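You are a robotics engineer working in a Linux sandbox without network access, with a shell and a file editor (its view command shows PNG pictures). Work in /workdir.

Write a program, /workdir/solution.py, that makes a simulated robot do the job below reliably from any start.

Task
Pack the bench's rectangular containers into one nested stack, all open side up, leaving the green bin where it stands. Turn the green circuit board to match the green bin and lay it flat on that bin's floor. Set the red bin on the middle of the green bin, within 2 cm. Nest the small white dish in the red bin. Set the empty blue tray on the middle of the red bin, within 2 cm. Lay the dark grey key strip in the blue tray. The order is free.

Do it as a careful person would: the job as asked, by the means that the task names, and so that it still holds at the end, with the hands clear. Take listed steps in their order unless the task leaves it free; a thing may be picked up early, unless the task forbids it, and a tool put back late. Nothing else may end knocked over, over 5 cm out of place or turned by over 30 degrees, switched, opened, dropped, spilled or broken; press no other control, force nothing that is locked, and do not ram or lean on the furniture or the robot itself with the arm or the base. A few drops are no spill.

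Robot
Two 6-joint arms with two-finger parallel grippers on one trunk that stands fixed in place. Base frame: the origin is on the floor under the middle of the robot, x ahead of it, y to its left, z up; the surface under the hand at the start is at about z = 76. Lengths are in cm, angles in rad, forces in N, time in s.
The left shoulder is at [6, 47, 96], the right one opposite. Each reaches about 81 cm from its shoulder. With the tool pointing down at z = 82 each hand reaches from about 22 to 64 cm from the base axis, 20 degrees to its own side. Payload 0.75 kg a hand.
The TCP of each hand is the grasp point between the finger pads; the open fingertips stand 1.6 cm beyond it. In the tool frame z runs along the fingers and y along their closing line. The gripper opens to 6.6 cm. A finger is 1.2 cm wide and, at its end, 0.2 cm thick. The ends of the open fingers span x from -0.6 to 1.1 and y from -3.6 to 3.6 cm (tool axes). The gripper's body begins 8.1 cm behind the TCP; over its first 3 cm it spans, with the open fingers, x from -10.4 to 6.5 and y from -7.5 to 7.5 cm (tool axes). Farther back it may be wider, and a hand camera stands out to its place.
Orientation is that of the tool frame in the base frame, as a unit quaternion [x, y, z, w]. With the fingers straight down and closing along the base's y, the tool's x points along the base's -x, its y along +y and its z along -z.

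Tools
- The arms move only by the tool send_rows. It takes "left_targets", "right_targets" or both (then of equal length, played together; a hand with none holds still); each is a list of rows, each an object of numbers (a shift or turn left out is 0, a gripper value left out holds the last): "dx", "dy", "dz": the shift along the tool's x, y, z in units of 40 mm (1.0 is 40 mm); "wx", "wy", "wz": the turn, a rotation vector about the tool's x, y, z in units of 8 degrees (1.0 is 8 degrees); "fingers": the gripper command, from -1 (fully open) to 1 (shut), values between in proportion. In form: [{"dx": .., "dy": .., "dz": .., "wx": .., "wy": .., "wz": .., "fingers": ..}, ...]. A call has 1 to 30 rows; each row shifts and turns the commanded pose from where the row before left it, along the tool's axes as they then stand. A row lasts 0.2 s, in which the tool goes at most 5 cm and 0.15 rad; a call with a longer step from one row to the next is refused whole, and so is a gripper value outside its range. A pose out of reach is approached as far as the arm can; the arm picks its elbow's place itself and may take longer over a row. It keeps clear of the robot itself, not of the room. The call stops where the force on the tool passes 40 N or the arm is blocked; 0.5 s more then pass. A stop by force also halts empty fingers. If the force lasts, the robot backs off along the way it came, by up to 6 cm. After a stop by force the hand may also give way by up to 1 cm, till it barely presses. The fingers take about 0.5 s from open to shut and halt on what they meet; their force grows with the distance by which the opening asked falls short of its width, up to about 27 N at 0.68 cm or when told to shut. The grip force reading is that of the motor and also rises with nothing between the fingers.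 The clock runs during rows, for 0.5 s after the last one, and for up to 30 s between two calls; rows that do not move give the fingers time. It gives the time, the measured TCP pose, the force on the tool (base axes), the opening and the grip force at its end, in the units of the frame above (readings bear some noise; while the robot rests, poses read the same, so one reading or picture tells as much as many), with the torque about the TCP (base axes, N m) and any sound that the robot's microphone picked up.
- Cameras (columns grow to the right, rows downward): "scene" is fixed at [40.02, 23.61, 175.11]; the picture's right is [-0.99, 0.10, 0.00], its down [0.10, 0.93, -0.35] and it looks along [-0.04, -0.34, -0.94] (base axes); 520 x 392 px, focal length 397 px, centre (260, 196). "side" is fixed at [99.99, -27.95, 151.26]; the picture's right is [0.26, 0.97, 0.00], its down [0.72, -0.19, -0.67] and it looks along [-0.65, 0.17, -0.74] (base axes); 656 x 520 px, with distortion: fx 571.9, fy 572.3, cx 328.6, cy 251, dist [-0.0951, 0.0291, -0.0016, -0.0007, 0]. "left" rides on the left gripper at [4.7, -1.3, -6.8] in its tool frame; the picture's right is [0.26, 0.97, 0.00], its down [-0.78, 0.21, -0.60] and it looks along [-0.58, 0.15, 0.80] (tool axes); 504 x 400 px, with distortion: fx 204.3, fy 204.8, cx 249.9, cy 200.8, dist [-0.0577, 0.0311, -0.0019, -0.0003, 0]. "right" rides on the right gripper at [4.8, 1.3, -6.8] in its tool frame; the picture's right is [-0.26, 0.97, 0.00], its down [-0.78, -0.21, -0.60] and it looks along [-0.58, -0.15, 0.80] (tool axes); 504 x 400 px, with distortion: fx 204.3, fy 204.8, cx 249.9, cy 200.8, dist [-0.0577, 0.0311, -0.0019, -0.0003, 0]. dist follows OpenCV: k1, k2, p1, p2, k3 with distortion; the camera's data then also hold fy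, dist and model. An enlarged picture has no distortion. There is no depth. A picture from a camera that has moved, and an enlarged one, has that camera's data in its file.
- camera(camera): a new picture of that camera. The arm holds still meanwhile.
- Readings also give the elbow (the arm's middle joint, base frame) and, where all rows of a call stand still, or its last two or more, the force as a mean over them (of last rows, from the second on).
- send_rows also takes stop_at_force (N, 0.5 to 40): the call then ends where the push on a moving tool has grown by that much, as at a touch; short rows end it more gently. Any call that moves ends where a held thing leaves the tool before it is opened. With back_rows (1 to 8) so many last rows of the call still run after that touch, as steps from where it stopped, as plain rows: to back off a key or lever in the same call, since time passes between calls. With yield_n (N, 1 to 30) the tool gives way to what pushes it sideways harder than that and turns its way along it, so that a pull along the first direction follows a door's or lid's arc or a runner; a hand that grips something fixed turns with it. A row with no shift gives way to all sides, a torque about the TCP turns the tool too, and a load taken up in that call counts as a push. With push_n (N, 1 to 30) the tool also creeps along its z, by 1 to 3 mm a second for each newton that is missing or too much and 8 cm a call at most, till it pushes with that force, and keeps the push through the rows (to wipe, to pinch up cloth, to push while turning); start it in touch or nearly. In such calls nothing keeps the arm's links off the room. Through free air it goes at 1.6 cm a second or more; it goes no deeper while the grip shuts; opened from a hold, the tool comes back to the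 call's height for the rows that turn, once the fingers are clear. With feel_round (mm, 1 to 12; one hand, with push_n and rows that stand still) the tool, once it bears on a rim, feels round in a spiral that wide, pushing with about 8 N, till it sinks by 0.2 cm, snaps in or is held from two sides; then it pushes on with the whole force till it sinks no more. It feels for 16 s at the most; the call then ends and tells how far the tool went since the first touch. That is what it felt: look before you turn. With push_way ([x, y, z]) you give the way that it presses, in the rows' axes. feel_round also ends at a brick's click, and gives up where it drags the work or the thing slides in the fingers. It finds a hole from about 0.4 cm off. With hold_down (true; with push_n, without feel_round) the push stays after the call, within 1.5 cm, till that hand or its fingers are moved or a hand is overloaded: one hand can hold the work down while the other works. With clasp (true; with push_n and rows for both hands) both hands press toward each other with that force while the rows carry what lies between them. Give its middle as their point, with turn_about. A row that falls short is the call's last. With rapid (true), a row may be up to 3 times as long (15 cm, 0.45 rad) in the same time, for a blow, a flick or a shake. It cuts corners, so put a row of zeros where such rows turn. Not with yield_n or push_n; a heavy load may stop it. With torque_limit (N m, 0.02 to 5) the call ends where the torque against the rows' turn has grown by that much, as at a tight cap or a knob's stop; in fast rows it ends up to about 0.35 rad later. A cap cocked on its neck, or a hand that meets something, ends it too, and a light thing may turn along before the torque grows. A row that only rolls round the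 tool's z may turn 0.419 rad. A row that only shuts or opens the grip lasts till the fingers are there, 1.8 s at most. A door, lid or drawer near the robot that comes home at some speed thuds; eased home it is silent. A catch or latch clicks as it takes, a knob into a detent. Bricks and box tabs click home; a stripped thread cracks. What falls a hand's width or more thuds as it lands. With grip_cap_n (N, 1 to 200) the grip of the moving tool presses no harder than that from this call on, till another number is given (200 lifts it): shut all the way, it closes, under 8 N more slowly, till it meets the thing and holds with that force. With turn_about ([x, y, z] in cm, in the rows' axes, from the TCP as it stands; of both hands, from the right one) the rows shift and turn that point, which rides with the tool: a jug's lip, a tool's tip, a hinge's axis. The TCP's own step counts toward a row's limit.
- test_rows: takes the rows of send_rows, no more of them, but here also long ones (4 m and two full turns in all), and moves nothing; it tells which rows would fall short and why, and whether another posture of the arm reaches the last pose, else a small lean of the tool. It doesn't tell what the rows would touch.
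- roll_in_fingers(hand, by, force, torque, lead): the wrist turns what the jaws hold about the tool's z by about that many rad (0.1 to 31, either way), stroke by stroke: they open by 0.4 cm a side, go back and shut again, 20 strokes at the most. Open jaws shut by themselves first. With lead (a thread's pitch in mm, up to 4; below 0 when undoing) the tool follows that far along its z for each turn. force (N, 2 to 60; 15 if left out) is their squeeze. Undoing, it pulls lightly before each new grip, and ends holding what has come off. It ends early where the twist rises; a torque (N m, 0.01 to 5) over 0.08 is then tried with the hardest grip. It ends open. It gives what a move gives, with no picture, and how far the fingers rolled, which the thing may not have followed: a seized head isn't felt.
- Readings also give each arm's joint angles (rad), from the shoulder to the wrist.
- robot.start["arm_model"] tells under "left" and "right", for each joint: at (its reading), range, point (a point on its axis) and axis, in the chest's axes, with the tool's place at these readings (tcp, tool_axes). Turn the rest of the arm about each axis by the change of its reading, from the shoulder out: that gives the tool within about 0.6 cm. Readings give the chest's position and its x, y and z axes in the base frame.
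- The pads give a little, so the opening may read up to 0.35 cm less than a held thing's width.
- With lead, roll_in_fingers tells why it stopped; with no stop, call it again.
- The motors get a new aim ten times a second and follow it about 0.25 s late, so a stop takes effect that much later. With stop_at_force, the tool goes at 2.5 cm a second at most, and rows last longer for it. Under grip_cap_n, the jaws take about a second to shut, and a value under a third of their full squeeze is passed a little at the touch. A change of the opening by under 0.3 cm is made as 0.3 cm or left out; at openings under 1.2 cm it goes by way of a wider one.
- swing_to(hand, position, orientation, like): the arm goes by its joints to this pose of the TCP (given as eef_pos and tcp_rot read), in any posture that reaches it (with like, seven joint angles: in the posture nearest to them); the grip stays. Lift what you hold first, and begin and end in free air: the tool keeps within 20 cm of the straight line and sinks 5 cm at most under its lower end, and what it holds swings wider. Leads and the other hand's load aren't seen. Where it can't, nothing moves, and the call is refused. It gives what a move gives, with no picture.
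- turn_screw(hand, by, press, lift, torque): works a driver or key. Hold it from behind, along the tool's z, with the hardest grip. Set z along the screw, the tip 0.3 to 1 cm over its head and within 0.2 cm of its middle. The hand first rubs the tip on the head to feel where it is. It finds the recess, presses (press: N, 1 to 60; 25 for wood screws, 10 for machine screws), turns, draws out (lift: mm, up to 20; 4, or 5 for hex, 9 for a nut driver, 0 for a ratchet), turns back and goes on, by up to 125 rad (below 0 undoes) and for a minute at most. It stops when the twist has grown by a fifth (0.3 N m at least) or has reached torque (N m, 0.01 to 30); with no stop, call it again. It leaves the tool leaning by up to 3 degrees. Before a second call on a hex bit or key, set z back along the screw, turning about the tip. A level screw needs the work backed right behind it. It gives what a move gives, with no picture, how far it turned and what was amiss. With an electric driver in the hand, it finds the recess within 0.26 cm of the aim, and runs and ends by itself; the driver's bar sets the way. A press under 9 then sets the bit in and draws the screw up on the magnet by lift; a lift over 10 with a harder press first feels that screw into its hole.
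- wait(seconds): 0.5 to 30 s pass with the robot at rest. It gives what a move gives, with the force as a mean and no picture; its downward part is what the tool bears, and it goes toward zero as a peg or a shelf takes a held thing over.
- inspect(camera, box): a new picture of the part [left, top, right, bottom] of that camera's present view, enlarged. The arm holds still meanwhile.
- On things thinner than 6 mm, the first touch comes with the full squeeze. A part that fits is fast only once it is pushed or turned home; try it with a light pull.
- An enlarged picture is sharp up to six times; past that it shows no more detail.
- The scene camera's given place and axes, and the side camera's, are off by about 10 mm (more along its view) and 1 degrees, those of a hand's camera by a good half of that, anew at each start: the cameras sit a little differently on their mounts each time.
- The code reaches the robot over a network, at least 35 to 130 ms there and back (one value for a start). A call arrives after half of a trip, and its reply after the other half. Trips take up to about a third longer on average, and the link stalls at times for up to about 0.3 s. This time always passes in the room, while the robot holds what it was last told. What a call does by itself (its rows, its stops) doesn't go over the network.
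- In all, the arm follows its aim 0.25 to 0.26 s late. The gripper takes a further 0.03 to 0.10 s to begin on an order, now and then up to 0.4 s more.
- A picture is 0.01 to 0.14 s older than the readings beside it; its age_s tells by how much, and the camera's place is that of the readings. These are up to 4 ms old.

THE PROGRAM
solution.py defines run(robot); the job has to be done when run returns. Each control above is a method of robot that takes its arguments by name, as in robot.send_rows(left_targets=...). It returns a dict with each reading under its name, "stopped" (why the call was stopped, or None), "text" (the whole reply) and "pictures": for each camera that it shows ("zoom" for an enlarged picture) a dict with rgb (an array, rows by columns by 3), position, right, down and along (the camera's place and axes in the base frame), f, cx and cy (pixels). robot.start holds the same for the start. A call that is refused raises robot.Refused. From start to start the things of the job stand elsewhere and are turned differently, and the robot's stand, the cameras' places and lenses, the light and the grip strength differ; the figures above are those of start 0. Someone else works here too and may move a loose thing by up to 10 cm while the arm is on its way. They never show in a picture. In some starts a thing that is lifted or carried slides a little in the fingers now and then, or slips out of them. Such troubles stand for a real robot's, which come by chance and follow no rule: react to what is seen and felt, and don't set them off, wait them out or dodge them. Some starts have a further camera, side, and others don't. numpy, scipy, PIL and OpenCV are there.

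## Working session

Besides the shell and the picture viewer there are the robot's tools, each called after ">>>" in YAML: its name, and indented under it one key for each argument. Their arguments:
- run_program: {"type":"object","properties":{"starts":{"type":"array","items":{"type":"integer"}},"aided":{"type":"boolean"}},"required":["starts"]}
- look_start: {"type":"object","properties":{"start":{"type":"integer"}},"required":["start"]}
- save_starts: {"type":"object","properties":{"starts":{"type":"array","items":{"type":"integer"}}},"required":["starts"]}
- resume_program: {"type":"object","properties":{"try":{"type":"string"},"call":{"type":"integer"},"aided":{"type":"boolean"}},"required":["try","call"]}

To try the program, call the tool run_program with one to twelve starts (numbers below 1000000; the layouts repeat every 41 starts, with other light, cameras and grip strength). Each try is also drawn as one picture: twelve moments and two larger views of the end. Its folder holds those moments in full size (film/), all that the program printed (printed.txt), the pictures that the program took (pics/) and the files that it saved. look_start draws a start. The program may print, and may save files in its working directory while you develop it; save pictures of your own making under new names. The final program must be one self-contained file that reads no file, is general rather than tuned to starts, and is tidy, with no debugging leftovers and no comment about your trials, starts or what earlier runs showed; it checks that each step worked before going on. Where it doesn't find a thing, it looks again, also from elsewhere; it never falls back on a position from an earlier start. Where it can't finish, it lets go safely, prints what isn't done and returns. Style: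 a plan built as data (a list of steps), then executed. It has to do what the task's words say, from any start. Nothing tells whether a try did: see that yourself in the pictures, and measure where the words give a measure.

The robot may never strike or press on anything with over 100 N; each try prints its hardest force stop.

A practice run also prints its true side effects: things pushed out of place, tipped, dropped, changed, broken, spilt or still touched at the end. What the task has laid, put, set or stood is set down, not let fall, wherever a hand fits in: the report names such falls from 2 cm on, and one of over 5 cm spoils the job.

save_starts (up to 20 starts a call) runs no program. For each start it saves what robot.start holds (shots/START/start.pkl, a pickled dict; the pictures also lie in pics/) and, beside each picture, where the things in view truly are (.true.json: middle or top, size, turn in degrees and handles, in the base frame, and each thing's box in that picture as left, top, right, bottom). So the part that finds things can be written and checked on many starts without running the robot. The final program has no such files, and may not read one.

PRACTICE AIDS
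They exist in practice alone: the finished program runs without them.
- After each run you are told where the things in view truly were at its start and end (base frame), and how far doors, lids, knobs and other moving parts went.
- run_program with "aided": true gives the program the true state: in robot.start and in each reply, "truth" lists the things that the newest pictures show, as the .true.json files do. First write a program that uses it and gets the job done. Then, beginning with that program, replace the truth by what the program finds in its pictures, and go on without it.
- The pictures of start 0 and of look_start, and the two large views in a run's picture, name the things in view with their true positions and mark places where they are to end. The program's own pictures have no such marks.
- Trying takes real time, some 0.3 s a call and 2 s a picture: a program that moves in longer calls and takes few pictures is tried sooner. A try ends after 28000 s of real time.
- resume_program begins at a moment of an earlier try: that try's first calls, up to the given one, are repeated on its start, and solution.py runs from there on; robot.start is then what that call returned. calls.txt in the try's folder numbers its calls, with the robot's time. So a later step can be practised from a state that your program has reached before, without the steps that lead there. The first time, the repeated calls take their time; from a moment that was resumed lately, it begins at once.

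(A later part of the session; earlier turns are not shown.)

```bash
cd /workdir/dev; cat parts/40_world*
```

```text
# ---------------------------------------------------------------- what is believed about the robot and the things

BENCH = 76.0
WORK_AREA = np.array([47.0, -8.0, BENCH]), (27, 50)
SCENE_ERRORS = np.r_[1.2, 1.2, 1.8, np.full(3, DEG)]
ARM_ERRORS = np.r_[np.array([0.9, 0.7, 0.9, 4, 2.5, 3]) * DEG, 0.6, 0.6, 0.6, 0.5, 0.5, 0.6, np.full(3, 0.4 * DEG)]
FINGERS = Fingers()
SEEN, PLAIN = 0.27, 0.52  # support that confirms a belief, and that leaves no doubt
CONVINCING = 0.12  # evidence that founds a new belief

# A guess at a thing's pose, a region around one, and what a search made of that; odds count as evidence.
Guess = namedtuple("Guess", "pose covariance odds")
Region = namedtuple("Region", "guess span")
Find = namedtuple("Find", "merit guess point")


def spread(shift, height, tilt, yaw):
    return np.diag([shift, shift, height, tilt * DEG, tilt * DEG, yaw * DEG]) ** 2


def evidence(matches, strict=False):
    """What these matches say for a belief (or, below zero, against it): the more is in view, the more they count."""
    return sum(match.visible * ((match.proof if strict else match.support) - 0.3) - 0.002 * min(match.surprise, 30)
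               for match in matches)


def tool_reading(reply, side):
    return frame(Rotation.from_quat(reply[side + "_tcp_rot"]).as_matrix(), reply[side + "_eef_pos"])


def joint_reading(reply, side):
    signs = [-1, 1, 1, -1, 1, -1] if side == "left" else 1
    return np.array(reply[side + "_joint angles"])[[0, 1, 3, 4, 5, 6]] * signs


class World:
    """A Kalman filter over the scene camera's error, each arm's errors (six joint offsets, a shift of its base,
    its camera's mount) and the pose of each thing, which is kept in the frame of the hand or container that bears it."""

    def __init__(self, start):
        sigmas = {"scene": SCENE_ERRORS, "left": ARM_ERRORS, "right": ARM_ERRORS, **{name: np.ones(6) for name in SHAPES}}
        ends = np.cumsum([len(s) for s in sigmas.values()])
        self.slot = {key: np.arange(end - len(s), end) for (key, s), end in zip(sigmas.items(), ends)}
        self.x, self.P = np.zeros(ends[-1]), np.diag(np.concatenate(list(sigmas.values())) ** 2)
        self.mount = {side: inverse(tool_reading(start, side)) @ View(side, start["pictures"][side]).read for side in SHOULDER}
        self.q = {side: joint_reading(start, side) for side in SHOULDER}
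        self.opening = {side: start[side + "_width"] for side in SHOULDER}
        self.anchor, self.bearer, self.lost = dict.fromkeys(SHAPES, flat(WORK_AREA[0])), {}, set(SHAPES)

    def tool(self, side, x=None, q=None):
        """Where the tool truly is, at the present joint readings or at q."""
        error = (self.x if x is None else x)[self.slot[side]]
        return shifted(forward(side, (self.q[side] if q is None else q) + error[:6]), error[6:9])

    def joints_to_reach(self, side, poses):
        """The joint readings at which the tool truly stands at these poses."""
        error, poses = self.x[self.slot[side]], poses.copy()
        poses[..., :3, 3] -= error[6:9]
        return joints_for(side, poses) - error[:6]

    def camera(self, view, x=None):
        error = (self.x if x is None else x)[self.slot[view.camera]]
        if view.camera == "scene":
            return nudge(view.read, error)
        return self.tool(view.camera, x) @ nudge(self.mount[view.camera], error[9:])

    def pose(self, name, x=None):
        """The pose of a thing or a hand; for a lost thing, where it was last believed to be."""
        if name not in SHAPES:
            return self.tool(name, x) if name else np.eye(4)
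        return self.pose(self.bearer.get(name), x) @ nudge(self.anchor[name], (self.x if x is None else x)[self.slot[name]])

    def within(self, name, container):
        return inverse(self.pose(container)) @ self.pose(name)

    def chain(self, name):
        """The thing, what bears it, what bears that, and so on."""
        return [name] + self.chain(self.bearer.get(name)) if name else []

    @property
    def known(self):
        return [name for name in SHAPES if self.lost.isdisjoint(self.chain(name))]

    @property
    def standing(self):
        return [name for name in self.known if self.chain(name)[-1] not in SHOULDER]

    def load_of(self, bearer):
        return [name for name in self.known if bearer in self.chain(name)[1:]]

    def is_covered(self, name):
        return any(SHAPES[other].wall and at[2] > 3 and np.hypot(*at[:2]) < 6
                   for other in self.standing for at in [self.within(other, name)[:3, 3]])

    def container_under(self, name, pose):
        """The container that a thing at this pose lies in or on, if any."""
        for other in sorted(self.standing, key=lambda other: -self.pose(other)[2, 3]):
            size, at = SHAPES[other].size, apply(inverse(self.pose(other)), pose[:3, 3])
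            fits = at[2] > (-0.5 if SHAPES[name].size[0] < size[0] - 2 else 1.5)
            if SHAPES[other].wall and fits and np.all(np.abs(at[:2]) < size[:2] / 2) and name not in self.chain(other):
                return other
        return None

    def put(self, name, pose, covariance, hand=None):
        """Drops what was known of a thing and starts again from this pose."""
        k = self.slot[name]
        self.x[k], self.P[k], self.P[:, k] = 0, 0, 0
        self.loosen(name, covariance)
        self.bearer[name] = hand or self.container_under(name, pose)
        self.anchor[name] = inverse(self.pose(self.bearer[name])) @ pose
        self.lost.discard(name)

    def loosen(self, key, covariance):
        k = self.slot[key]
        self.P[np.ix_(k, k)] += covariance

    def forget(self, name):
        self.put(name, self.pose(name), np.eye(6))
        self.lost.add(name)

    def moved_arm(self, side, q):
        """Takes a new joint reading; the arm's errors drift a little with its posture."""
        k = self.slot[side][:9]
        drift = np.r_[np.array([0.04, 0.04, 0.06, 0.15, 0.15, 0.15]) * DEG, 0.04, 0.04, 0.04]
        self.P[k, k] += drift ** 2 * min(np.abs(q - self.q[side]).max() / 0.5, 1)
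        self.q[side] = q

    def open_view(self, camera, picture):
        view = View(camera, picture)
        if camera in SHOULDER:
            self.moved_arm(camera, joints_for(camera, view.read @ inverse(self.mount[camera])))
        self.cover_robot(view)
        return view

    def cover_robot(self, view):
        view.pose = self.camera(view)
        view.covered[:] = 0
        cube = grid(*[[-1, 1]] * 3)
        for side, shoulder in SHOULDER.items():
            tool, (elbow, wrist, _) = self.tool(side), skeleton(side, self.q[side])
            for sign, heights in itertools.product((-1, 1), ([0, 4.5], [4.5, 6.5, 7.5, 8.5, 9.5])):
                view.cover(apply(tool, finger_corners(sign, self.opening[side], heights)), 4)
            if side != view.camera:
                view.cover(apply(tool, grid([-10.4, 6.5], [-3, 3], [-6, -14])), 2)
                view.cover(apply(tool, grid([-4, 3], [-8, 8], [-6.5, -15])), 2)
                for a, b in ((shoulder, elbow), (elbow, wrist), (wrist, wrist + 8 * tool[:3, 2])):
                    view.cover(np.r_[a + 3 * cube, b + 3 * cube], 2)

    def relative(self, view, name):
        """Where the thing should show (in the base frame, the camera taken as fixed), how that changes with the
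        state, and its covariance."""
        view.pose, prior = self.camera(view), self.pose(name)
        H = np.zeros((6, len(self.x)))
        for i in np.concatenate([self.slot[key] for key in {view.camera, *self.chain(name)}]):
            x = self.x.copy()
            x[i] += 1e-4
            H[:, i] = offset(view.pose @ inverse(self.camera(view, x)) @ self.pose(name, x), prior) / 1e-4
        return prior, H, H @ self.P @ H.T + spread(0.02, 0.02, 0.1, 0.1)

    def blockers(self, name):
        return [(SHAPES[other], self.pose(other)) for other in self.known if other != name and SHAPES[other].wall]

    def absorb(self, view, name, match):
        """Updates the state by a match, made in a view whose pose is still the one it was matched with."""
        prior, H, S = self.relative(view, name)
        gain = self.P @ H.T @ np.linalg.inv(S)
        after = np.linalg.inv(np.linalg.inv(S) + match.information)
        A, floor = match.information, np.linalg.inv(spread(0.03, 0.04, 0.25, 0.15))
        kept = np.linalg.inv(np.linalg.inv(S) + A - A @ np.linalg.solve(A + floor, A))
        wanted = kept @ (np.eye(6) - A @ np.linalg.inv(A + floor)) @ np.linalg.solve(after, offset(match.pose, prior))
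        in_camera = inverse(view.pose) @ nudge(prior, wanted)
        for _ in range(2):
            self.x += gain @ offset(view.pose @ in_camera, view.pose @ inverse(self.camera(view)) @ self.pose(name))
        self.P -= gain @ (S - kept) @ gain.T
        view.pose = self.camera(view)

    def see_fingers(self, view):
        """Finds how a hand's camera sits on its mount, from the open fingers in its picture."""
        prior, _, S = self.relative(view, view.camera)
        starts = [shifted(prior, view.pose[:3, :3] @ d) for d in grid([-0.8, 0, 0.8], [-0.8, 0, 0.8], [0])]
        covered, view.covered = view.covered, np.zeros_like(view.covered)
        best = max((Match(view, FINGERS, start, prior, S, reaches=(24, 14, 8, 4)) for start in starts),
                   key=lambda m: m.support)
        view.covered = covered
        if best.support < 0.55:
            return False
        self.absorb(view, view.camera, best)
        self.cover_robot(view)
        return True

    def match(self, view, name, around=True):
        """The best match of a thing that is consistent with what is believed; around says to search its leeway."""
        shape, (prior, _, S) = SHAPES[name], self.relative(view, name)
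        span, swing = 3 * np.sqrt(max(S[0, 0], S[1, 1])), 3 * np.sqrt(S[5, 5])
        starts = [prior]
        if around and span > 0.6:
            starts += [pose for _, pose in search(view, shape, prior, (span + 0.5, span + 0.5), swing, 2)]
        matches = [Match(view, shape, start, prior, S, self.blockers(name)) for start in starts]
        return max(matches, key=lambda m: m.support - 0.004 * m.surprise)

    def share_shown(self, view, name):
        view.pose = self.camera(view)
        return measure_edges(view, SHAPES[name], self.pose(name), 2, self.blockers(name))[1]

    def confirm(self, views, name, around=True):
        """Updates the beliefs by a thing's matches in those views that should show it, and returns the matches."""
        matches = []
        for view in views:
            if self.share_shown(view, name) > 0.12:
                matches.append(self.match(view, name, around))
                if matches[-1].support > SEEN:
                    self.absorb(view, name, matches[-1])
        return matches

    def try_out(self, views, name, guess, hand=None):
        """The evidence for a guess, the world as it would be with it, and its matches."""
        trial = copy.deepcopy(self)
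        trial.put(name, guess.pose, guess.covariance, hand)
        matches = trial.confirm(views, name, around=False)
        return evidence(matches, strict=not hand) + guess.odds, trial, matches

    def adopt(self, other):
        vars(self).update(vars(other))

    def resting_places(self, name, middle, span):
        """Where near middle a thing may lie level: on the bench, on a container's floor or on its free rim."""
        shape = SHAPES[name]
        sunk = 0.5 * (middle[1] > -15 and isinstance(shape, Board))
        regions = [Region(Guess(flat([*middle[:2], BENCH - sunk]), spread(2, 0.25 + 0.3 * sunk, 1, 5), 0), span)]
        for other in self.standing:
            below, M = SHAPES[other], self.pose(other)
            covered = any(SHAPES[top].size[0] > below.size[0] - 3 and SHAPES[top].wall and name not in self.chain(top)
                          for top in self.load_of(other))
            near = np.all(np.abs(M[:2, 3] - middle[:2]) < np.add(span, 10))
            if below.wall and near and not covered and name not in self.chain(other):
                heights = [(below.size[2], -0.03)] + [(below.floor, 0.03)] * bool(np.all(shape.size[:2] < below.size[:2] - 1))
                regions += [Region(Guess(M @ flat(z * UP), spread(2, 0.25, 1, 5), odds), below.size[:2] / 2) for z, odds in heights]
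        return regions

    def leaning_places(self, name):
        """How a thing may lie aslant near where it was lost."""
        middle = self.pose(name)[:3, 3]
        point = [*middle[:2], (BENCH + 2 + middle[2]) / 2]
        slopes = [np.eye(3)] + [turn(2, way) @ turn(1, 24 * DEG) for way in np.arange(6) * 60 * DEG]
        return [Region(Guess(frame(R, point), spread(2, 3, 10, 8), -0.12), (7, 7)) for R in slopes]

    def seek(self, view, name, regions):
        """The finds of a thing in these regions, the best first, whatever was believed of it."""
        shape, trial, finds = SHAPES[name], copy.deepcopy(self), []
        view.pose = self.camera(view)
        for guess, span in regions:
            for score, pose in search(view, shape, guess.pose, span, np.pi, 5 if max(span) > 20 else 2):
                if shape.period == np.pi and pose[:3, 0] @ self.pose(name)[:3, 0] < 0:
                    pose = pose @ frame(turn(2, np.pi))
                trial.put(name, pose, guess.covariance)
                match = trial.match(view, name, around=False)
                finds.append(Find(evidence([match], strict=True) + 0.5 * score + guess.odds, guess._replace(pose=pose),
                                  match.pose[:3, 3]))
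        return sorted(finds, key=lambda find: -find.merit)

    def best_elsewhere(self, views, name, regions):
        """The best outcome of trying each view's best finds in all the views."""
        outcomes = [self.try_out(views[i:] + views[:i], name, find.guess)
                    for i, view in enumerate(views) for find in self.seek(view, name, regions)[:3]]
        return max(outcomes, key=lambda outcome: outcome[0])

    def locate(self, view, name, regions):
        """Searches the view for a lost thing, and tells whether it was found."""
        weight, trial, _ = self.best_elsewhere([view], name, regions)
        if weight > CONVINCING:
            self.adopt(trial)
        return weight > CONVINCING

    def follow(self, views, name):
        """Confirms a standing thing, unless the views make it clear that it has been moved."""
        before = copy.deepcopy(self)
        matches = self.confirm(views, name)
        if max((match.proof for match in matches), default=1) < PLAIN:
            weight, trial, rivals = before.best_elsewhere(views, name, before.resting_places(name, before.pose(name)[:3, 3], (12, 12)))
            if weight > CONVINCING + max(evidence(matches) + 0.03, 0):
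                self.adopt(trial)
                return rivals
        return matches

    def follow_held(self, views, name):
        """Finds how a held thing sits now: it may have slid or swivelled between the pads, and its load in it."""
        hand = self.bearer[name]
        pads = self.tool(hand) @ frame(p=PAD - 0.6 * UP)
        lever = np.eye(6)
        lever[:3, 3:] = np.cross((inverse(pads) @ self.pose(name))[:3, 3], np.eye(3))
        play = lever @ np.diag([0.3, 0.2, 0.35, 2.5 * DEG, 4 * DEG, 2.5 * DEG]) ** 2 @ lever.T + spread(0.1, 0.1, 0, 0)
        for thing in self.load_of(name):
            self.loosen(thing, spread(0.8, 0, 0, 5))
        guesses = [Guess(pads @ frame(turn(1, swivel * DEG), slide * UP) @ inverse(pads) @ self.pose(name), play,
                         -0.04 * slide - 0.003 * abs(swivel)) for slide, swivel in grid([0, 0.9], [0, -9, 9, -19, 19])]
        _, trial, matches = max((self.try_out(views, name, guess, hand) for guess in guesses), key=lambda outcome: outcome[0])
        if any(match.support > SEEN for match in matches):
            self.adopt(trial)
        return matches

    def take_in(self, views, watch=()):
        """Updates the beliefs by all that these views of one moment show, and gives the support of each thing that
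        should show. The things in watch are searched for nearby if they do not show plainly where they were."""
        for view in views:
            if view.camera in SHOULDER and self.opening[view.camera] > FULL_OPENING - 0.1:
                self.see_fingers(view)
        plainness = {name: max(self.share_shown(view, name) for view in views) * SHAPES[name].size[1] for name in self.known}
        seen = {}
        for name in sorted(plainness, key=lambda name: (self.bearer[name] not in SHOULDER, -plainness[name])):
            check = self.follow_held if self.bearer[name] in SHOULDER else self.follow if name in watch else self.confirm
            for match in check(views, name):
                seen[name] = max(seen.get(name, 0), match.support * (match.support > SEEN))
        return seen

    def calibrate(self, side, pictures):
        """Learns an arm's errors from its camera's pictures of known things. The errors are large and a first match
        may be wrong, so several are tried as the first, and the outcome that fits everything best is kept."""
        def outcome(errors):
            trial = copy.deepcopy(self)
            trial.x[self.slot[side]] = errors
            return sum(sum(trial.take_in([trial.open_view(side, picture)]).values()) for picture in pictures), trial

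        seeds = []
        for picture in pictures:
            ready = copy.deepcopy(self)
            view = ready.open_view(side, picture)
            ready.see_fingers(view)
            for name in ready.known:
                trial = copy.deepcopy(ready)
                matches = trial.confirm([view], name)
                seeds.append((evidence(matches, strict=True) * SHAPES[name].size[1], trial.x[self.slot[side]]))
        seeds = [self.x[self.slot[side]]] + [errors for _, errors in sorted(seeds, key=lambda seed: -seed[0])[:3]]
        best = max(map(outcome, seeds), key=lambda result: result[0])
        self.adopt(max(best, outcome(best[1].x[self.slot[side]]), key=lambda result: result[0])[1])
```

```bash
cd /workdir/dev; cat parts/50_arm* parts/60_planner*
```

```text
# ---------------------------------------------------------------- moving an arm


class Trouble(Exception):
    """Something did not go as planned; the step is looked at afresh."""


def eased(count):
    """count fractions up to 1 that start and end gently."""
    t = np.arange(1, count + 1) / count
    return t - 0.6 * np.sin(2 * np.pi * t) / (2 * np.pi)


def between(A, B, pace):
    """Poses on the straight way from A to B, about pace cm (or pace / 30 rad) apart."""
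    d = offset(B, A)
    count = int(np.ceil(max(np.linalg.norm(d[:3]), 30 * np.linalg.norm(d[3:]), 0.1) / pace))
    return np.array([nudge(A, d * t) for t in eased(count)])


class Arm:
    """Brings the true tool to poses, allowing for the arm's estimated errors and for its joints' friction."""

    def __init__(self, robot, world, side):
        self.robot, self.world, self.side = robot, world, side
        self.aim = self.sent = tool_reading(robot.start, side)
        self.wanted = world.q[side].copy()
        self.bias, self.way = np.zeros(6), np.zeros(6)

    def lag(self, q):
        """How far the joints' aims have to lie beyond q, given the way in which each last turned."""
        lever = np.linalg.norm((skeleton(self.side, q)[1] - SHOULDER[self.side])[:2])
        friction = np.array([2.2, 0.4 * lever, 4.5, 2, 3, 2])
        return self.bias + (np.array([0, 12.5 - 0.5 * lever, 0, 0, 0, 0]) + self.way * friction) / 1000

    def aims_for(self, q):
        """The commanded poses, a row apart, that bring the joints to q."""
        self.way, self.wanted = np.clip(self.way + (q - self.wanted) / 0.0015, -1, 1), q
        start, self.aim = self.aim, forward(self.side, q + self.lag(q))
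        d = offset(self.aim, start)
        count = int(np.ceil(max(np.linalg.norm(d[:3]) / 4.8, np.linalg.norm(d[3:]) / 0.145, 1e-6)))
        return [nudge(start, d * (i + 1) / count) for i in range(count)]

    def send(self, aims, opening=None):
        for first in range(0, len(aims), 30):
            poses, rows = [self.sent] + aims[first:first + 30], []
            for A, B in zip(poses, poses[1:]):
                d = offset(inverse(A) @ B, np.eye(4))
                rows.append(dict(zip(("dx", "dy", "dz", "wx", "wy", "wz"), np.r_[d[:3] / 4, d[3:] / (8 * DEG)].tolist())))
            if opening is not None:
                rows[0]["fingers"] = float(np.clip(1 - 2 * opening / FULL_OPENING, -1, 1))
            try:
                reply = self.robot.send_rows(**{self.side + "_targets": rows})
            except self.robot.Refused as refusal:
                self.halt(self.sent, f"its move was refused ({refusal})")
            self.sent = poses[-1]
            self.world.moved_arm(self.side, joint_reading(reply, self.side))
            self.world.opening[self.side] = reply[self.side + "_width"]
            if reply["stopped"]:
                self.halt(tool_reading(reply, self.side), reply["stopped"].split(";")[0])

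    def halt(self, commanded, why):
        self.aim = self.sent = commanded
        self.wanted, self.way = self.world.q[self.side].copy(), np.zeros(6)
        raise Trouble(f"the {self.side} arm did not finish its move: {why}")

    def run(self, path, opening=None, free=True):
        """Follows a path of joint readings; in free air, what is left over is learnt for the next move."""
        self.send([aim for q in path for aim in self.aims_for(q)] + [self.aim], opening)
        if free:
            self.learn()

    def learn(self):
        miss = np.clip(self.wanted - self.world.q[self.side], -0.04, 0.04)
        self.bias += miss
        self.wanted = self.wanted - miss

    def line(self, goal, pace=1.5, **options):
        here = self.world.tool(self.side, q=self.wanted)
        self.run(self.world.joints_to_reach(self.side, between(here, goal, pace)), **options)

    def miss(self, goal):
        return goal[:3, 3] - self.world.tool(self.side)[:3, 3]

    def settle(self, goal, across=0.17):
        """Corrects until the tool stands within across of goal, sideways."""
        for _ in range(3):
            if np.linalg.norm(self.miss(goal)[:2]) < across:
                break
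            self.line(shifted(goal, min(-self.miss(goal)[2] - 0.1, 0.5) * UP))

    def touch_down(self, goal, depths):
        """Goes to these depths under goal in turn until the hand is held up, and then stops pressing."""
        for depth in depths:
            self.line(shifted(goal, -depth * UP), 0.5, free=False)
            print("   down", depth, self.miss(shifted(goal, -depth * UP)))
            if self.miss(goal)[2] - depth < -0.25:
                self.wanted, self.way = self.world.q[self.side].copy(), np.zeros(6)
                self.line(shifted(self.world.tool(self.side), 0.05 * UP), free=False)
                return True
        return False

    def fingers(self, opening):
        self.send([self.aim] * 3, opening)
        return self.world.opening[self.side]


# ---------------------------------------------------------------- choosing grips, places and ways

REACH = 58.5
DETOUR = 6.0
JOINT_LOW = np.array([-2.9, -1.7, 0.6, -1.9, 0.25, -2.85])
JOINT_HIGH = np.array([2.9, 1.12, 2.6, 1.9, 2.08, 2.85])
BODY = np.r_[grid([-2.5, 0, 2], np.arange(-7.5, 7.6), [-7.4]), grid(np.arange(-10.4, -2), [-2.5, 0, 2.5], [-8.1]),
             grid([3.5, 5, 6.5], np.arange(-3, 3.1), [-6.3])]


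def finger_points(opening):
    return np.concatenate([finger_corners(sign, opening, np.arange(0, 7.3, 0.6)) for sign in (-1, 1)])


def pointing(point, heading, lean):
    """The tool with the middle of its fingertips at point. The fingers lean toward heading and close across it."""
    R = turn(2, heading) @ turn(1, np.pi - lean)
    return frame(R, np.asarray(point) - R @ PAD)


class Grip:
    """A tool pose in a thing's frame, the width that it closes on, and how much less it is liked than the best."""

    def __init__(self, kind, point, heading, lean, width, spare, cost):
        self.kind, self.width, self.cost = kind, width, cost + (lean / 0.5) ** 2
        self.tool = pointing(np.array(point) + 0.4 * abs(np.sin(lean)) * UP, heading, lean)
        self.opening, self.release = min(width + spare, FULL_OPENING), np.clip(width + 0.8, 1.3, FULL_OPENING)


def grips_on(shape):
    """Containers are pinched by a wall, the strip across its width, the board by its connector, a tab or its edges."""
    length, width, height = shape.size
    if shape.wall:
        z, far = max(height - 2.8, shape.floor + 0.25), 0.02 * (length - width) ** 2
        spots = [((along * length, s * (width / 2 - 0.1), z), 0, shape.wall, 0.3 * abs(along * length))
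                 for s in (-1, 1) for along in (0, -0.15, 0.15)]
        spots += [((s * (length / 2 - 0.1), along * width, z), np.pi / 2, shape.wall, far + 0.3 * abs(along * width))
                  for s in (-1, 1) for along in (0, -0.22, 0.22)]
    elif isinstance(shape, Strip):
        spots = [((along, 0, 0.15), 0, width, 0.5 * abs(along)) for along in (0, -1.15, 1.15)]
    else:
        spots = [((5.08, -0.7, shape.face + 0.03), np.pi / 2, 0.6, 0), ((-6.2, 1.9, 0.1), 0, 2.1, 2.5),
                 ((6.5, 1.9, 0.1), 0, 2.1, 2.5), ((0, 0, 0.1), 0, width, 3.5)]
    return [Grip((i, flip), point, heading + flip * np.pi, lean, thickness, spare, cost + extra)
            for i, (point, heading, thickness, cost) in enumerate(spots) for flip in (0, 1)
            for lean in np.arange(-40, 41, 8) * DEG for spare, extra in ((2.0, 0), (1.2, 0.5))]


GRIPS = {name: grips_on(shape) for name, shape in SHAPES.items()}


def distance_to(shape, pose, points, solid=False):
    """From points to a container's walls, or to a solid thing."""
    local = apply(inverse(pose), points)
    corner = np.abs(local[..., :2]) - (shape.size[:2] / 2 - 0.8)
    aside = np.linalg.norm(np.maximum(corner, 0), axis=-1) + np.minimum(corner.max(-1), 0) - 0.8
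    if shape.wall and not solid:
        aside = np.abs(aside + shape.wall / 2) - shape.wall / 2
    return np.hypot(np.maximum(aside, 0), np.maximum(local[..., 2] - shape.size[2], 0))


def carried(poses, points):
    """The points as they lie at each of the poses."""
    return points @ np.swapaxes(poses[:, :3, :3], 1, 2) + poses[:, None, :3, 3]


def footprint(shape, margin):
    return grid(*(np.linspace(-a / 2 - margin, a / 2 + margin, int(a / 1.2) + 2) for a in shape.size[:2]), [0])


class Ground:
    """A map of the bench from the scene picture: the pale mat, the green mat, and other people's things on them."""
    CORNER, CELL, CELLS = np.array([15.0, -75.0]), 0.5, np.array([150, 260])

    def __init__(self, world, view):
        points = grid(*(c + self.CELL * np.arange(n) for c, n in zip(self.CORNER, self.CELLS)), [BENCH])
        uv = view.pixels(points).reshape(*self.CELLS, 2)
        rgb, shown = view.colours(uv), view.shows(uv)
        ours = np.zeros(len(points), bool)
        for name in world.known:
            M, eye = world.pose(name), view.pose[:3, 3]
            for height in np.linspace(0, M[2, 3] + SHAPES[name].size[2] - BENCH, 5):
                above = points + (eye - points) * height / (eye[2] - BENCH)
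                ours |= distance_to(SHAPES[name], M, above * [1, 1, 0] + M[2, 3] * UP, solid=True) < 1
        ours = ours.reshape(self.CELLS)
        brightness = rgb.max(2)
        green = (MAT(rgb) > 0.5) & shown & ~ours
        light = (brightness > 0.65 * np.percentile(brightness[pale(rgb) > 0.5], 85)) & shown & ~green & ~ours
        self.light, self.green = (cv2.medianBlur(a.astype(np.uint8), 5) > 0 for a in (light, green))
        plain = cv2.morphologyEx((self.light | self.green | ours).astype(np.uint8), cv2.MORPH_CLOSE, np.ones((3, 3)))
        bench = cv2.fillConvexPoly(np.zeros_like(plain), cv2.convexHull(cv2.findNonZero(plain)), 1)
        self.clutter = (cv2.erode(bench, np.ones((5, 5))) > plain) & shown

    def at(self, layer, points):
        i, j = np.moveaxis(np.clip((points[..., :2] - self.CORNER) / self.CELL + 0.5, 0, self.CELLS - 1).astype(int), -1, 0)
        return layer[i, j]


class Move:
    """One arm's pick and placing: at the step's place of this index or, on the way there, at spot."""

    def __init__(self, cost=np.inf, side=None, grip=None, index=None, spot=None):
        self.cost, self.side, self.grip, self.index, self.spot = cost, side, grip, index, spot


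class Planner:
    def __init__(self, world):
        self.world, self.ground = world, None
        self.failures = Counter()

    def clearance(self, poses, points, ignore=(), solid=False):
        """For each pose, the least distance from the points that ride on it to the known things."""
        X, least = carried(poses, points), np.full(len(poses), 9.0)
        for name in self.world.standing:
            if name not in ignore:
                M, shape = self.world.pose(name), SHAPES[name]
                near = np.linalg.norm(poses[:, :2, 3] - M[:2, 3], axis=1) < shape.size[0] / 2 + 21
                if near.any():
                    least[near] = np.minimum(least[near], distance_to(shape, M, X[near], solid).min(1))
        return least

    def strain(self, side, tools, slack):
        """A cost for standing near the end of the arm's reach or of a joint's range; infinite beyond."""
        q = self.world.joints_to_reach(side, tools)
        room = np.minimum(q - JOINT_LOW, JOINT_HIGH - q)
        cost = 4 * ramp(room[:, 2], 0.45, 0) ** 2 + ramp(room, 0.2, 0).sum(1) + 0.06 * q[:, 5] ** 2
        return np.where(room.min(1) > -0.06 * slack, cost, np.inf)

    def standing_cost(self, side, name, held, poses, opening, slack=False):
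        """The cost of having the hand on the thing (held: the tool in its frame) at each of these poses."""
        tools, shape, fingers = poses @ held, SHAPES[name], finger_points(opening)
        raised = tools.copy()
        raised[:, 2, 3] += 5
        cost = np.maximum(self.strain(side, tools, slack), self.strain(side, raised, slack))
        ok = np.isfinite(cost)
        if ok.any():
            tools = tools[ok]
            hand = carried(tools, np.r_[BODY, fingers])
            body = np.minimum(self.clearance(tools, BODY), hand[:, :len(BODY), 2].min(1) - BENCH - 1)
            body = np.minimum(body, distance_to(shape, np.eye(4), apply(held, BODY)).min())
            load = self.world.load_of(name)
            room = np.minimum(self.clearance(tools, fingers, [name] + load), body - 0.5)
            for other in load:
                room = np.minimum(room, 0.3 + distance_to(SHAPES[other], self.world.within(other, name),
                                                          apply(held, fingers)).min())
            cluttered = self.ground.at(self.ground.clutter, hand) * ramp(hand[..., 2] - BENCH, 9, 3) ** 2
            cost[ok] += np.where(room > (0.05 if slack else 0.2), 5 * ramp(room, 1.4, 0) ** 2 + 4 * cluttered.max(1), np.inf)
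        return cost

    def costs(self, side, name, sources, targets):
        """By grip: the cost of taking the thing at each source and of leaving it at each target."""
        take = np.array([g.cost + self.failures[side, name, g.kind] ** 2 / 2
                         + self.standing_cost(side, name, g.tool, sources, g.opening) for g in GRIPS[name]])
        leave = np.array([self.standing_cost(side, name, g.tool, targets, g.release) if np.isfinite(c).any()
                          else np.full(len(targets), np.inf) for g, c in zip(GRIPS[name], take)])
        return take, leave

    def best_move(self, side, name, targets, dislike):
        source = self.world.pose(name)
        take, leave = self.costs(side, name, source[None], targets)
        swing = np.abs(wrap(yaw_of(targets) - yaw_of(source)))
        total = take + leave + dislike + 0.3 * swing
        for _ in range(25):
            g, t = np.unravel_index(total.argmin(), total.shape)
            if not np.isfinite(total[g, t]):
                break
            if self.carry(side, name, GRIPS[name][g].tool, source, targets[t]) is not None:
                return Move(total[g, t], side, GRIPS[name][g], t)
            total[g, np.abs(swing - swing[t]) < 0.1] = np.inf
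        return Move()

    def choose(self, name, targets, dislike):
        """The next move: straight to a target, or else to a free spot from which the right arm can go on."""
        best = min((self.best_move(side, name, targets, dislike) for side in SHOULDER), key=lambda move: move.cost)
        spots, cramped = self.free_spots(name) if best.cost > DETOUR + 2 else ([], [])
        if len(spots):
            take, leave = self.costs("right", name, spots, targets)
            onward = DETOUR + cramped + (take + (leave + dislike).min(1, keepdims=True)).min(0)
            good = np.argsort(onward)[:600]
            for side in SHOULDER:
                move = self.best_move(side, name, spots[good], onward[good])
                if move.cost < best.cost:
                    best = Move(move.cost, side, move.grip, spot=spots[good[move.index]])
        return best

    def onward(self, side, name, opening, targets, dislike):
        """For a thing as it now sits in the hand: the index of the best target, and the path to hover above it."""
        source, held = self.world.pose(name), self.world.within(side, name)
        swing = np.abs(wrap(yaw_of(targets) - yaw_of(source)))
        total = self.standing_cost(side, name, held, targets, opening, slack=True) + dislike + 0.3 * swing
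        for index in np.argsort(total)[:min(np.isfinite(total).sum(), 40)]:
            path = self.carry(side, name, held, source, targets[index], slack=True)
            if path is not None:
                return index, path
        raise Trouble(f"there is no way to carry the {name} on")

    def refuges(self, name, source):
        """Where a held thing can be set down again, and a cost for each: where it came from, or on a free spot."""
        spots, cost = self.free_spots(name)
        taken = self.clearance(source[None], footprint(SHAPES[name], -0.2))[0] < 0.1
        return np.r_[source[None], spots], np.r_[np.inf if taken else 0, 2 + cost]

    def free_spots(self, name):
        """Poses on plain, free bench where a thing can wait for the next hand, and a cost for each."""
        shape, places = SHAPES[name], grid(np.arange(24, 56, 1.5), np.arange(-24, 18, 1.5), [BENCH])
        yaws = np.arange(0, shape.period, 15 * DEG)
        poses = np.tile(np.eye(4), (len(places) * len(yaws), 1, 1))
        poses[:, :3, :3], poses[:, :3, 3] = turn(2, np.tile(yaws, len(places))), np.repeat(places, len(yaws), 0)
        foot = footprint(shape, 0.5)
        light, green = (self.ground.at(layer, carried(poses, foot)).mean(1) for layer in (self.ground.light, self.ground.green))
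        poses[:, 2, 3] -= 0.5 * (light < 0.05)
        keep = light + green > 0.96
        room = self.clearance(poses[keep], foot, [name] + self.world.load_of(name), solid=True)
        cost = 2 * ramp(room, 3, 1) + 4 * (np.minimum(light, green)[keep] > 0.03) + 30 * (1 - light - green)[keep]
        return poses[keep][room > 1], cost[room > 1]

    def carry(self, side, name, held, start, end, slack=False, pace=1.6):
        """Joint path that lifts the held thing (held: the tool in its frame) from start, as little as clears what
        is in the way, and brings it to hover above end; None if the arm cannot follow."""
        rim = SHAPES[name].outline[0] * [1, 1, 0]
        points = np.r_[rim, 0.5 * rim, apply(held, np.r_[BODY, finger_points(0.5)[::3]])]
        riding = [name] + self.world.load_of(name)
        short = wrap(yaw_of(end) - yaw_of(start))
        for swing in (short, short - np.sign(short) * 2 * np.pi):
            count = int(np.ceil(max(np.linalg.norm((end - start)[:2, 3]), 20 * abs(swing), 1) / pace))
            spin = np.r_[0, 0, 0, 0, 0, swing]
            rest = offset(end, nudge(start, spin))
            across = np.array([nudge(nudge(start, spin * t), rest * t) for t in np.r_[0, eased(count)]])
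            for height in max(start[2, 3], end[2, 3] + 2.5) + np.arange(16):
                across[:, 2, 3] = height
                if self.clearance(across, points, riding, solid=True).min() > 2.0:
                    break
            tools = np.r_[between(start, across[0], pace), across[1:]] @ held
            reached = np.array([self.within_reach(side, tool) for tool in tools])
            path = self.world.joints_to_reach(side, reached)
            if (np.abs(reached - tools)[[0, -1]].max() < 1.0 + slack and np.abs(np.diff(path, axis=0)).max() < 0.5
                    and np.minimum(path - JOINT_LOW, JOINT_HIGH - path).min() > -0.1 - 0.05 * slack
                    and self.clearance(reached[-count:] @ inverse(held), points, riding, solid=True).min() > 1.2 - 0.4 * slack):
                return path
        return None

    def within_reach(self, side, tool):
        """The tool pose, drawn level toward the shoulder as far as is needed to reach it."""
        wrist = tool[:3, 3] - HAND * tool[:3, 2] - SHOULDER[side]
        out, most = np.linalg.norm(wrist[:2]), np.sqrt(REACH ** 2 - wrist[2] ** 2)
        return shifted(tool, np.r_[wrist[:2], 0] * min(most / out - 1, 0))

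    def travel(self, side, goal):
        """Joint path for the empty hand: up, over everything, and down to goal."""
        here, points = self.world.tool(side), np.r_[BODY, finger_points(FULL_OPENING)]
        for height in np.arange(BENCH + 11, BENCH + 30, 2):
            a, b = (self.within_reach(side, shifted(M, max(height - M[2, 3], 0) * UP)) for M in (here, goal))
            qa, qb = self.world.joints_to_reach(side, np.array([a, b]))
            count = int(np.ceil(max(np.abs(qb - qa).max() / 0.085, np.linalg.norm((b - a)[:3, 3]) / 2.8, 1)))
            over = qa + eased(count)[:, None] * (qb - qa)
            tools = np.array([self.world.tool(side, q=q) for q in over])
            if self.clearance(tools, points, solid=True).min() > 3 and carried(tools, points)[..., 2].min() > BENCH + 9:
                break
        up, down = (self.world.joints_to_reach(side, between(A, B, 2.2)) for A, B in ((here, a), (b, goal)))
        return np.r_[up, over, down]

    def vantage(self, side, point, distance, spin):
        """A tool pose from which the hand's camera sees point above its fingers."""
        heading = np.arctan2(*(point - SHOULDER[side])[1::-1])
        for lean in np.arange(0, 46, 5) * DEG:
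            tool = pointing(point, heading, lean) @ frame(turn(2, spin), [-2, 0, -distance])
            if np.linalg.norm(tool[:3, 3] - HAND * tool[:3, 2] - SHOULDER[side]) < REACH - 2:
                break
        return self.within_reach(side, tool)
```

```bash
cd /workdir/dev; cat parts/70_job*; cat spy.py
```

```text
# ---------------------------------------------------------------- the plan


class Step:
    """Brings thing into onto or onto its rim, once the things named in after are in place.

    twists (degrees) and shifts (cm along and across) are the turns and offsets from its middle that may be aimed at,
    the first the best; off (cm) and askew (degrees) are how far the result may be out.
    """

    def __init__(self, thing, where, onto, twists, shifts=((0,), (0,)), after=(), off=1.4, askew=90):
        self.thing, self.where, self.onto, self.after, self.off, self.askew = thing, where, onto, after, off, askew
        self.height = SHAPES[onto].floor if where == "in" else SHAPES[onto].size[2]
        choices = grid(*shifts, twists, [0, 180])
        self.places = np.array([flat([x, y, self.height], (twist + half) * DEG) for x, y, twist, half in choices])
        self.dislike = 0.2 * np.hypot(choices[:, 0], choices[:, 1]) + 0.03 * np.abs(np.abs(choices[:, 2]) - abs(twists[0]))
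        if where == "in":
            room = distance_to(SHAPES[onto], np.eye(4), carried(self.places, SHAPES[thing].outline[0])).min(1)
            self.dislike += np.where(room > 0.5, 5 * ramp(room, 1.4, 0) ** 2, np.inf)

    def __str__(self):
        return f"the {self.thing} {self.where} the {self.onto}"


# The bins are of one size and the tray is barely smaller, so each rests on the rim below it, turned a little so
# that its corners bear on that rim. A step that is out of reach waits until a later one has brought it nearer.
PLAN = [
    Step("circuit board", "in", "green bin", (0, -3, 3), ((0, -0.4, 0.4, -0.7, 0.7), (0, -1, 1, -1.6, 1.6)), off=3, askew=10),
    Step("white dish", "in", "red bin", (0, -15, 15, 90), ((0, -1.5, 1.5, -3, 3), (0, -0.6, 0.6, -1.2, 1.2)), off=6),
    Step("key strip", "in", "blue tray", (0, -12, 12, -24, 24), ((0,), (0, -1.2, 1.2)), off=4.5),
    Step("red bin", "on", "green bin", (9, -9), after=("circuit board",)),
    Step("blue tray", "on", "red bin", (17, -17), after=("red bin", "white dish")),
]

# ---------------------------------------------------------------- carrying it out

PARK = {"left": pointing([30, 40, 104], -0.35, 0), "right": pointing([28, -58, 106], -0.35, 0)}
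LOOKOUTS = grid([38, 54], [-40, -20, 0, 20], [BENCH])
EMPTY = 0.08  # shut fingers that read less than this hold nothing
MOST_MOVES = 20


class Job:
    def __init__(self, robot):
        self.robot, self.world = robot, World(robot.start)
        self.planner = Planner(self.world)
        self.arms = {side: Arm(robot, self.world, side) for side in SHOULDER}
        self.overview, self.calibrated, self.vain_sweeps = None, set(), Counter()

    # -- looking

    def picture(self, camera):
        return self.world.open_view(camera, self.robot.camera(camera=camera)["pictures"][camera])

    def close_up(self, point, radius):
        """An enlarged scene picture that shows radius around point."""
        view = self.overview
        half = np.minimum(view.f[0] * radius / view.depth(point) / view.size.min(), 0.5) * view.size
        middle = np.clip(view.pixels(point), half, view.size - half)
        box = np.r_[middle - half, middle + half].round().astype(int).tolist()
        return self.world.open_view("scene", self.robot.inspect(camera="scene", box=box)["pictures"]["zoom"])

    def hover(self, side, point, spin=0.0):
        """Brings a hand's camera over a point of the bench, the other hand being out of the way."""
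        self.park(OTHER[side])
        self.arms[side].run(self.planner.travel(side, self.planner.vantage(side, point, 24, spin)), FULL_OPENING)

    def find(self, name):
        """Searches the scene picture and checks its best finds in enlarged ones, then searches where the thing was lost."""
        world, size = self.world, SHAPES[name].size[0]
        leads = []
        for find in world.seek(self.overview, name, world.resting_places(name, *WORK_AREA)):
            if all(np.linalg.norm((find.point - lead)[:2]) > 3 for lead, _ in leads):
                leads.append((find.point, 3))
        for point, span in leads[:3] + [(world.pose(name)[:3, 3], 10)]:
            view = self.close_up(point, size / 2 + span + 2)
            if world.locate(view, name, world.resting_places(name, point, (span, span))):
                return True
        return world.locate(view, name, world.leaning_places(name))

    def sweep(self, name):
        """Searches the bench with the hands' cameras, beginning where the thing was lost."""
        world, first = self.world, self.world.pose(name)[:3, 3]
        for point in [first] + sorted(LOOKOUTS, key=lambda point: np.linalg.norm(point - first)):
            side = "left" if point[1] > -5 else "right"
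            self.calibrate(side)
            self.hover(side, point, 0.8 * self.vain_sweeps[name])
            view = self.picture(side)
            world.take_in([view])
            if (world.locate(view, name, world.resting_places(name, point, (15, 15)))
                    or point is first and world.locate(view, name, world.leaning_places(name))):
                return
        self.vain_sweeps[name] += 1

    def survey(self):
        """With both hands out of the way, checks where everything is, and searches for what is not there."""
        world = self.world
        for side in SHOULDER:
            self.park(side)
        self.overview = self.picture("scene")
        seen = world.take_in([self.overview])
        for name in sorted((name for name in seen if not seen[name]), key=lambda name: -SHAPES[name].size[0]):
            if name in world.known and not world.is_covered(name):
                near = self.close_up(world.pose(name)[:3, 3], SHAPES[name].size[0] / 2 + 5)
                if not world.take_in([near], [name]).get(name):
                    world.forget(name)
        for name in [name for name in SHAPES if name not in world.known and not self.find(name)]:
            if name not in world.known and self.vain_sweeps[name] < 2:
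                self.sweep(name)
        self.overview.pose = world.camera(self.overview)
        self.planner.ground = Ground(world, self.overview)

    def calibrate(self, side):
        """Before an arm is first used, its camera takes pictures from over the two nearest large things."""
        if side not in self.calibrated:
            points, pictures = [self.world.pose(name)[:3, 3] for name in self.world.known if SHAPES[name].size[0] > 14], []
            for point, spin in zip(sorted(points, key=lambda point: np.linalg.norm(point - SHOULDER[side])), (0.0, 0.7)):
                self.hover(side, point, spin)
                pictures.append(self.robot.camera(camera=side)["pictures"][side])
            self.world.calibrate(side, pictures)
            self.calibrated.add(side)

    def look(self, side, name, expected):
        """Looks with the hand's camera at a thing that is about to be picked; it has to be where it is expected."""
        if not self.world.take_in([self.picture(side)], [name]).get(name):
            self.world.forget(name)
            raise Trouble(f"the {name} is not seen where it was")
        if not agree(self.world.pose(name), expected, 1.8, 12):
            raise Trouble(f"the {name} lies elsewhere than planned for")

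    def check_load(self, side, name, onto=None):
        """Looks with two cameras at a held thing, which may have slid, and at what it is to go on, which may have
        been moved. False if the held thing should show and does not."""
        views = [self.picture(side), self.close_up(self.world.pose(name)[:3, 3], 16 if onto else 12)]
        support = self.world.take_in(views, [onto]).get(name)
        print("   held", offset(self.world.within(name, side), inverse(self.grip.tool)), self.world.opening[side], support)
        return support != 0

    # -- handling

    def park(self, side):
        if np.linalg.norm(self.arms[side].miss(PARK[side])) > 6:
            self.arms[side].run(self.planner.travel(side, PARK[side]), FULL_OPENING)

    def pick(self, side, name, grip):
        world, arm, source = self.world, self.arms[side], self.world.pose(name)
        clear = SHAPES[name].size[2] + 1.0 - apply(grip.tool, PAD)[2]
        self.grip = grip

        def over(height):
            return world.pose(name) @ flat(height * UP) @ grip.tool

        self.park(OTHER[side])
        arm.run(self.planner.travel(side, self.planner.within_reach(side, over(clear + 5))), FULL_OPENING)
        self.look(side, name, source)
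        arm.line(over(clear), opening=grip.opening)
        self.look(side, name, source)
        arm.settle(over(clear))
        arm.line(over(0), 0.7, free=False)
        print("   at", arm.miss(over(0)))
        if arm.miss(over(0))[2] < -0.25:
            arm.line(over(max(arm.miss(over(0))[2], -0.4)), free=False)
        width = arm.fingers(0)
        print("   gripped", width, arm.miss(over(0)))
        if width < EMPTY or abs(width - grip.width) > 0.45:
            raise Trouble(f"the fingers did not close on the {name}")
        world.put(name, world.pose(name), spread(0.1, 0.1, 1, 1), side)
        if not self.check_load(side, name):
            world.forget(name)
            raise Trouble(f"the {name} is not seen in the fingers")

    def place(self, side, name, opening, places, dislike, onto=None):
        """Sets a held thing down at the best of the places, which are poses in the frame of onto or else of the base."""
        world, arm = self.world, self.arms[side]

        def targets():
            return world.pose(onto) @ places if onto else places

        def over(height):
            return shifted(targets()[index] @ world.within(side, name), height * UP)

        def unchanged():
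            self.check_load(side, name, onto)
            return agree(over(0), planned, 1.0, 7)

        for _ in range(4):
            index, path = self.planner.onward(side, name, opening, targets(), dislike)
            planned = over(0)
            arm.run(path)
            if unchanged():
                arm.settle(over(world.pose(name)[2, 3] - targets()[index][2, 3]), 0.25)
                arm.line(over(1.2), 1.0)
                if unchanged():
                    break
        else:
            raise Trouble(f"the {name} does not stay put in the fingers")
        arm.settle(over(1.2), 0.22)
        if not arm.touch_down(over(0), (0.2, 0.45, 0.7, 1.0, 1.4)):
            raise Trouble(f"nothing bears the {name} where it was to be set down")
        held = world.pose(name)
        world.put(name, flat([*held[:2, 3], targets()[index][2, 3]], yaw_of(held)), spread(0.4, 0.3, 2, 4))
        self.let_go(side, opening)
        world.take_in([self.picture(side)])

    def let_go(self, side, opening):
        """Opens the fingers and draws the hand up, clear of what it held."""
        world, arm = self.world, self.arms[side]
        arm.fingers(max(opening, world.opening[side]))
        arm.line(self.planner.within_reach(side, shifted(world.tool(side), 8 * UP)), 1.2)
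        arm.fingers(FULL_OPENING)

    def back_off(self, side, name, opening, source):
        """Ends with the hand empty and clear. What it still holds is set down first; what it has lost is forgotten."""
        world, arm = self.world, self.arms[side]

        def holds():
            return world.bearer[name] == side and world.opening[side] > EMPTY

        try:
            if holds():
                return self.place(side, name, opening, *self.planner.refuges(name, source))
        except Trouble as trouble:
            print(f"While setting the {name} aside: {trouble}.")
        try:
            if holds():
                arm.touch_down(world.tool(side), np.arange(0.5, world.pose(name)[2, 3] - BENCH + 2, 0.5))
        finally:
            if world.bearer[name] == side:
                world.forget(name)
            self.let_go(side, opening)

    # -- the steps

    def knows(self, step):
        return {step.thing, step.onto} <= set(self.world.known)

    def is_done(self, step):
        at = self.world.within(step.thing, step.onto)
        heights = apply(at, footprint(SHAPES[step.thing], 0))[:, 2] - step.height
        return (self.knows(step) and np.hypot(*at[:2, 3]) < step.off and np.abs(heights).max() < 0.9
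                and abs(wrap(yaw_of(at), np.pi)) <= step.askew * DEG)

    def next_move(self, plan):
        """The first step that is ready and has a plain move, or else the one with the least awkward move."""
        world, choices = self.world, []
        open_steps = [step for step in plan if not self.is_done(step)]
        waiting = {step.thing for step in open_steps}
        for step in open_steps:
            if not waiting.intersection(step.after) and self.knows(step):
                move = self.planner.choose(step.thing, world.pose(step.onto) @ step.places, step.dislike)
                if move.cost < 3 * DETOUR:
                    return step, move
                choices.append((step, move))
        return min(choices, key=lambda choice: choice[1].cost, default=(None, Move()))

    def carry_out(self, step, move):
        side, grip, source = move.side, move.grip, self.world.pose(step.thing)
        print("plan", step, round(move.cost, 1), side, move.spot is not None and move.spot[:3, 3], grip.kind, grip.tool[:3, 2])
        destination = (step.places, step.dislike, step.onto) if move.spot is None else (move.spot[None], np.zeros(1))
        try:
            self.pick(side, step.thing, grip)
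            self.place(side, step.thing, grip.release, *destination)
        except Trouble as trouble:
            print(f"While putting {step}: {trouble}.")
            self.planner.failures[side, step.thing, grip.kind] += 1
            self.world.loosen(side, np.diag(0.25 * ARM_ERRORS) ** 2)
            self.back_off(side, step.thing, grip.release, source)

    def advance(self, plan):
        """Looks at the bench and makes the next move; False if there is none to make."""
        self.survey()
        step, move = self.next_move(plan)
        while move.grip and move.side not in self.calibrated:
            self.calibrate(move.side)
            step, move = self.next_move(plan)
        if move.grip:
            self.carry_out(step, move)
        return move.grip is not None

    def do(self, plan):
        idle = 0
        for _ in range(MOST_MOVES):
            try:
                idle = 0 if self.advance(plan) else idle + 1
            except Trouble as trouble:
                print(f"Between two steps: {trouble}.")
            if idle > 1 or (idle and all(self.is_done(step) for step in plan)):
                return
        self.survey()


def run(robot):
    job = Job(robot)
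    try:
        job.do(PLAN)
    except Trouble as trouble:
        print(f"Giving up: {trouble}.")
    for step in PLAN:
        print("Done:" if job.is_done(step) else "NOT done:", step)
"""Development wrapper: logs what the program sees and does."""
from dbg import *
import prog, os, time, copy
def tilt_of(M): return np.arccos(np.clip(M[2,2],-1,1))
def short(n): return n.split()[0][:5]
STATE={'notes':[],'depth':0}
class Spy:
    def __init__(s,robot): s._r=robot; s.start=robot.start; s.Refused=robot.Refused; s.n=0; s.log=[('start',{},robot.start)]; s.truth=true_poses(robot.start.get('truth',[])); s.snaps=[]; STATE['robot']=s
    def __getattr__(s,k):
        f=getattr(s._r,k)
        def call(**kw):
            r=f(**kw); s.n+=1; s.log.append((k,kw,r)); s.last=r
            if r.get('stopped'): print(f'[{s.n}] STOP',r['stopped'])
            if r.get('truth'): s.truth.update(true_poses(r['truth']))
            return r
        return call
def note(t): STATE['notes'].append(t)
def ms(M): return '/'.join(f"v{m.visible:.1f}s{m.support:.2f}"+(f"m{m.surprise:.0f}" if m.surprise>6 else '') for m in M)
def flush(w,views):
    n=STATE['robot'].n
    print(f'[{n}] {"+".join(v.camera[0] for v in views)}:',' | '.join(STATE['notes'])); STATE['notes']=[]
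    for view in views:
        view.pose=w.camera(view); im=canvas(view)
        for name in w.known: draw(im,view,SHAPES[name],w.pose(name))
        cv2.imwrite(f'v{n:03d}_{view.camera}.jpg',im)
def install():
    W=prog.World; O={k:getattr(W,k) for k in 'take_in confirm follow follow_held locate best_elsewhere see_fingers calibrate seek'.split()}
    def nested(f,*a,**k):
        STATE['depth']+=1
        try: return f(*a,**k)
        finally: STATE['depth']-=1
    def checker(k):
        def f(w,views,name,*a,**kw):
            if STATE['depth']!=1: return O[k](w,views,name,*a,**kw)
            old=w.pose(name); M=nested(O[k],w,views,name,*a,**kw); d=offset(w.pose(name),old); dd=np.linalg.norm(d[:3]); da=np.linalg.norm(d[3:])/DEG
            if M: note(f"{short(name)} {ms(M)}"+(f" d{dd:.1f},{da:.0f}" if dd>.3 or da>4 else '')+(' MOVED' if k=='follow' and dd>1 else ' SLID' if k=='follow_held' and (dd>.8 or da>7) else ''))
            return M
        return f
    def best_elsewhere(w,views,name,regions):
        t=time.process_time(); e,trial,M=O['best_elsewhere'](w,views,name,regions); P=trial.pose(name)
        note(f"<{short(name)} {len(regions)}r {time.process_time()-t:.0f}s E{e:.2f} {ms(M)} @{P[0,3]:.1f},{P[1,3]:.1f},{P[2,3]:.1f} t{tilt_of(P)/DEG:.0f}>"); return e,trial,M
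    def seek(w,view,name,regions):
        F=O['seek'](w,view,name,regions)
        if STATE['depth']==0: print(f'[{STATE["robot"].n}] seek',short(name),', '.join(f'M{f.merit:.2f}@{f.point}' for f in F[:3]))
        return F
    def locate(w,view,name,regions):
        STATE['depth']+=2; r=O['locate'](w,view,name,regions); STATE['depth']-=2; note('found' if r else 'not found'); flush(w,[view]); return r
    def see_fingers(w,view):
        r=O['see_fingers'](w,view)
        if not r and STATE['depth']==1: note('NOFINGERS')
        return r
    def take_in(w,views,watch=()):
        if STATE['depth']: return O['take_in'](w,views,watch)
        STATE['robot'].snaps.append((STATE['robot'].n,[v.camera for v in views],dict(copy.deepcopy(w).__dict__),list(watch)))
        r=nested(O['take_in'],w,views,watch); flush(w,views); return r
    def calibrate(w,side,pictures):
        t=time.process_time(); STATE['depth']+=2; O['calibrate'](w,side,pictures); STATE['depth']-=2
        c=copy.deepcopy(w)
        for p in pictures: c.take_in([c.open_view(side,p)])
        print('calibrated',side,'%.0fs'%(time.process_time()-t),w.x[w.slot[side]][:6]/DEG,w.x[w.slot[side]][6:9])
    W.confirm,W.follow,W.follow_held=map(checker,('confirm','follow','follow_held'))
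    W.take_in,W.best_elsewhere,W.locate,W.see_fingers,W.calibrate,W.seek=take_in,best_elsewhere,locate,see_fingers,calibrate,seek
def save(spy):
    pickle.dump(spy.log,open('log.pkl','wb')); pickle.dump(spy.snaps,open('snaps.pkl','wb'))
```

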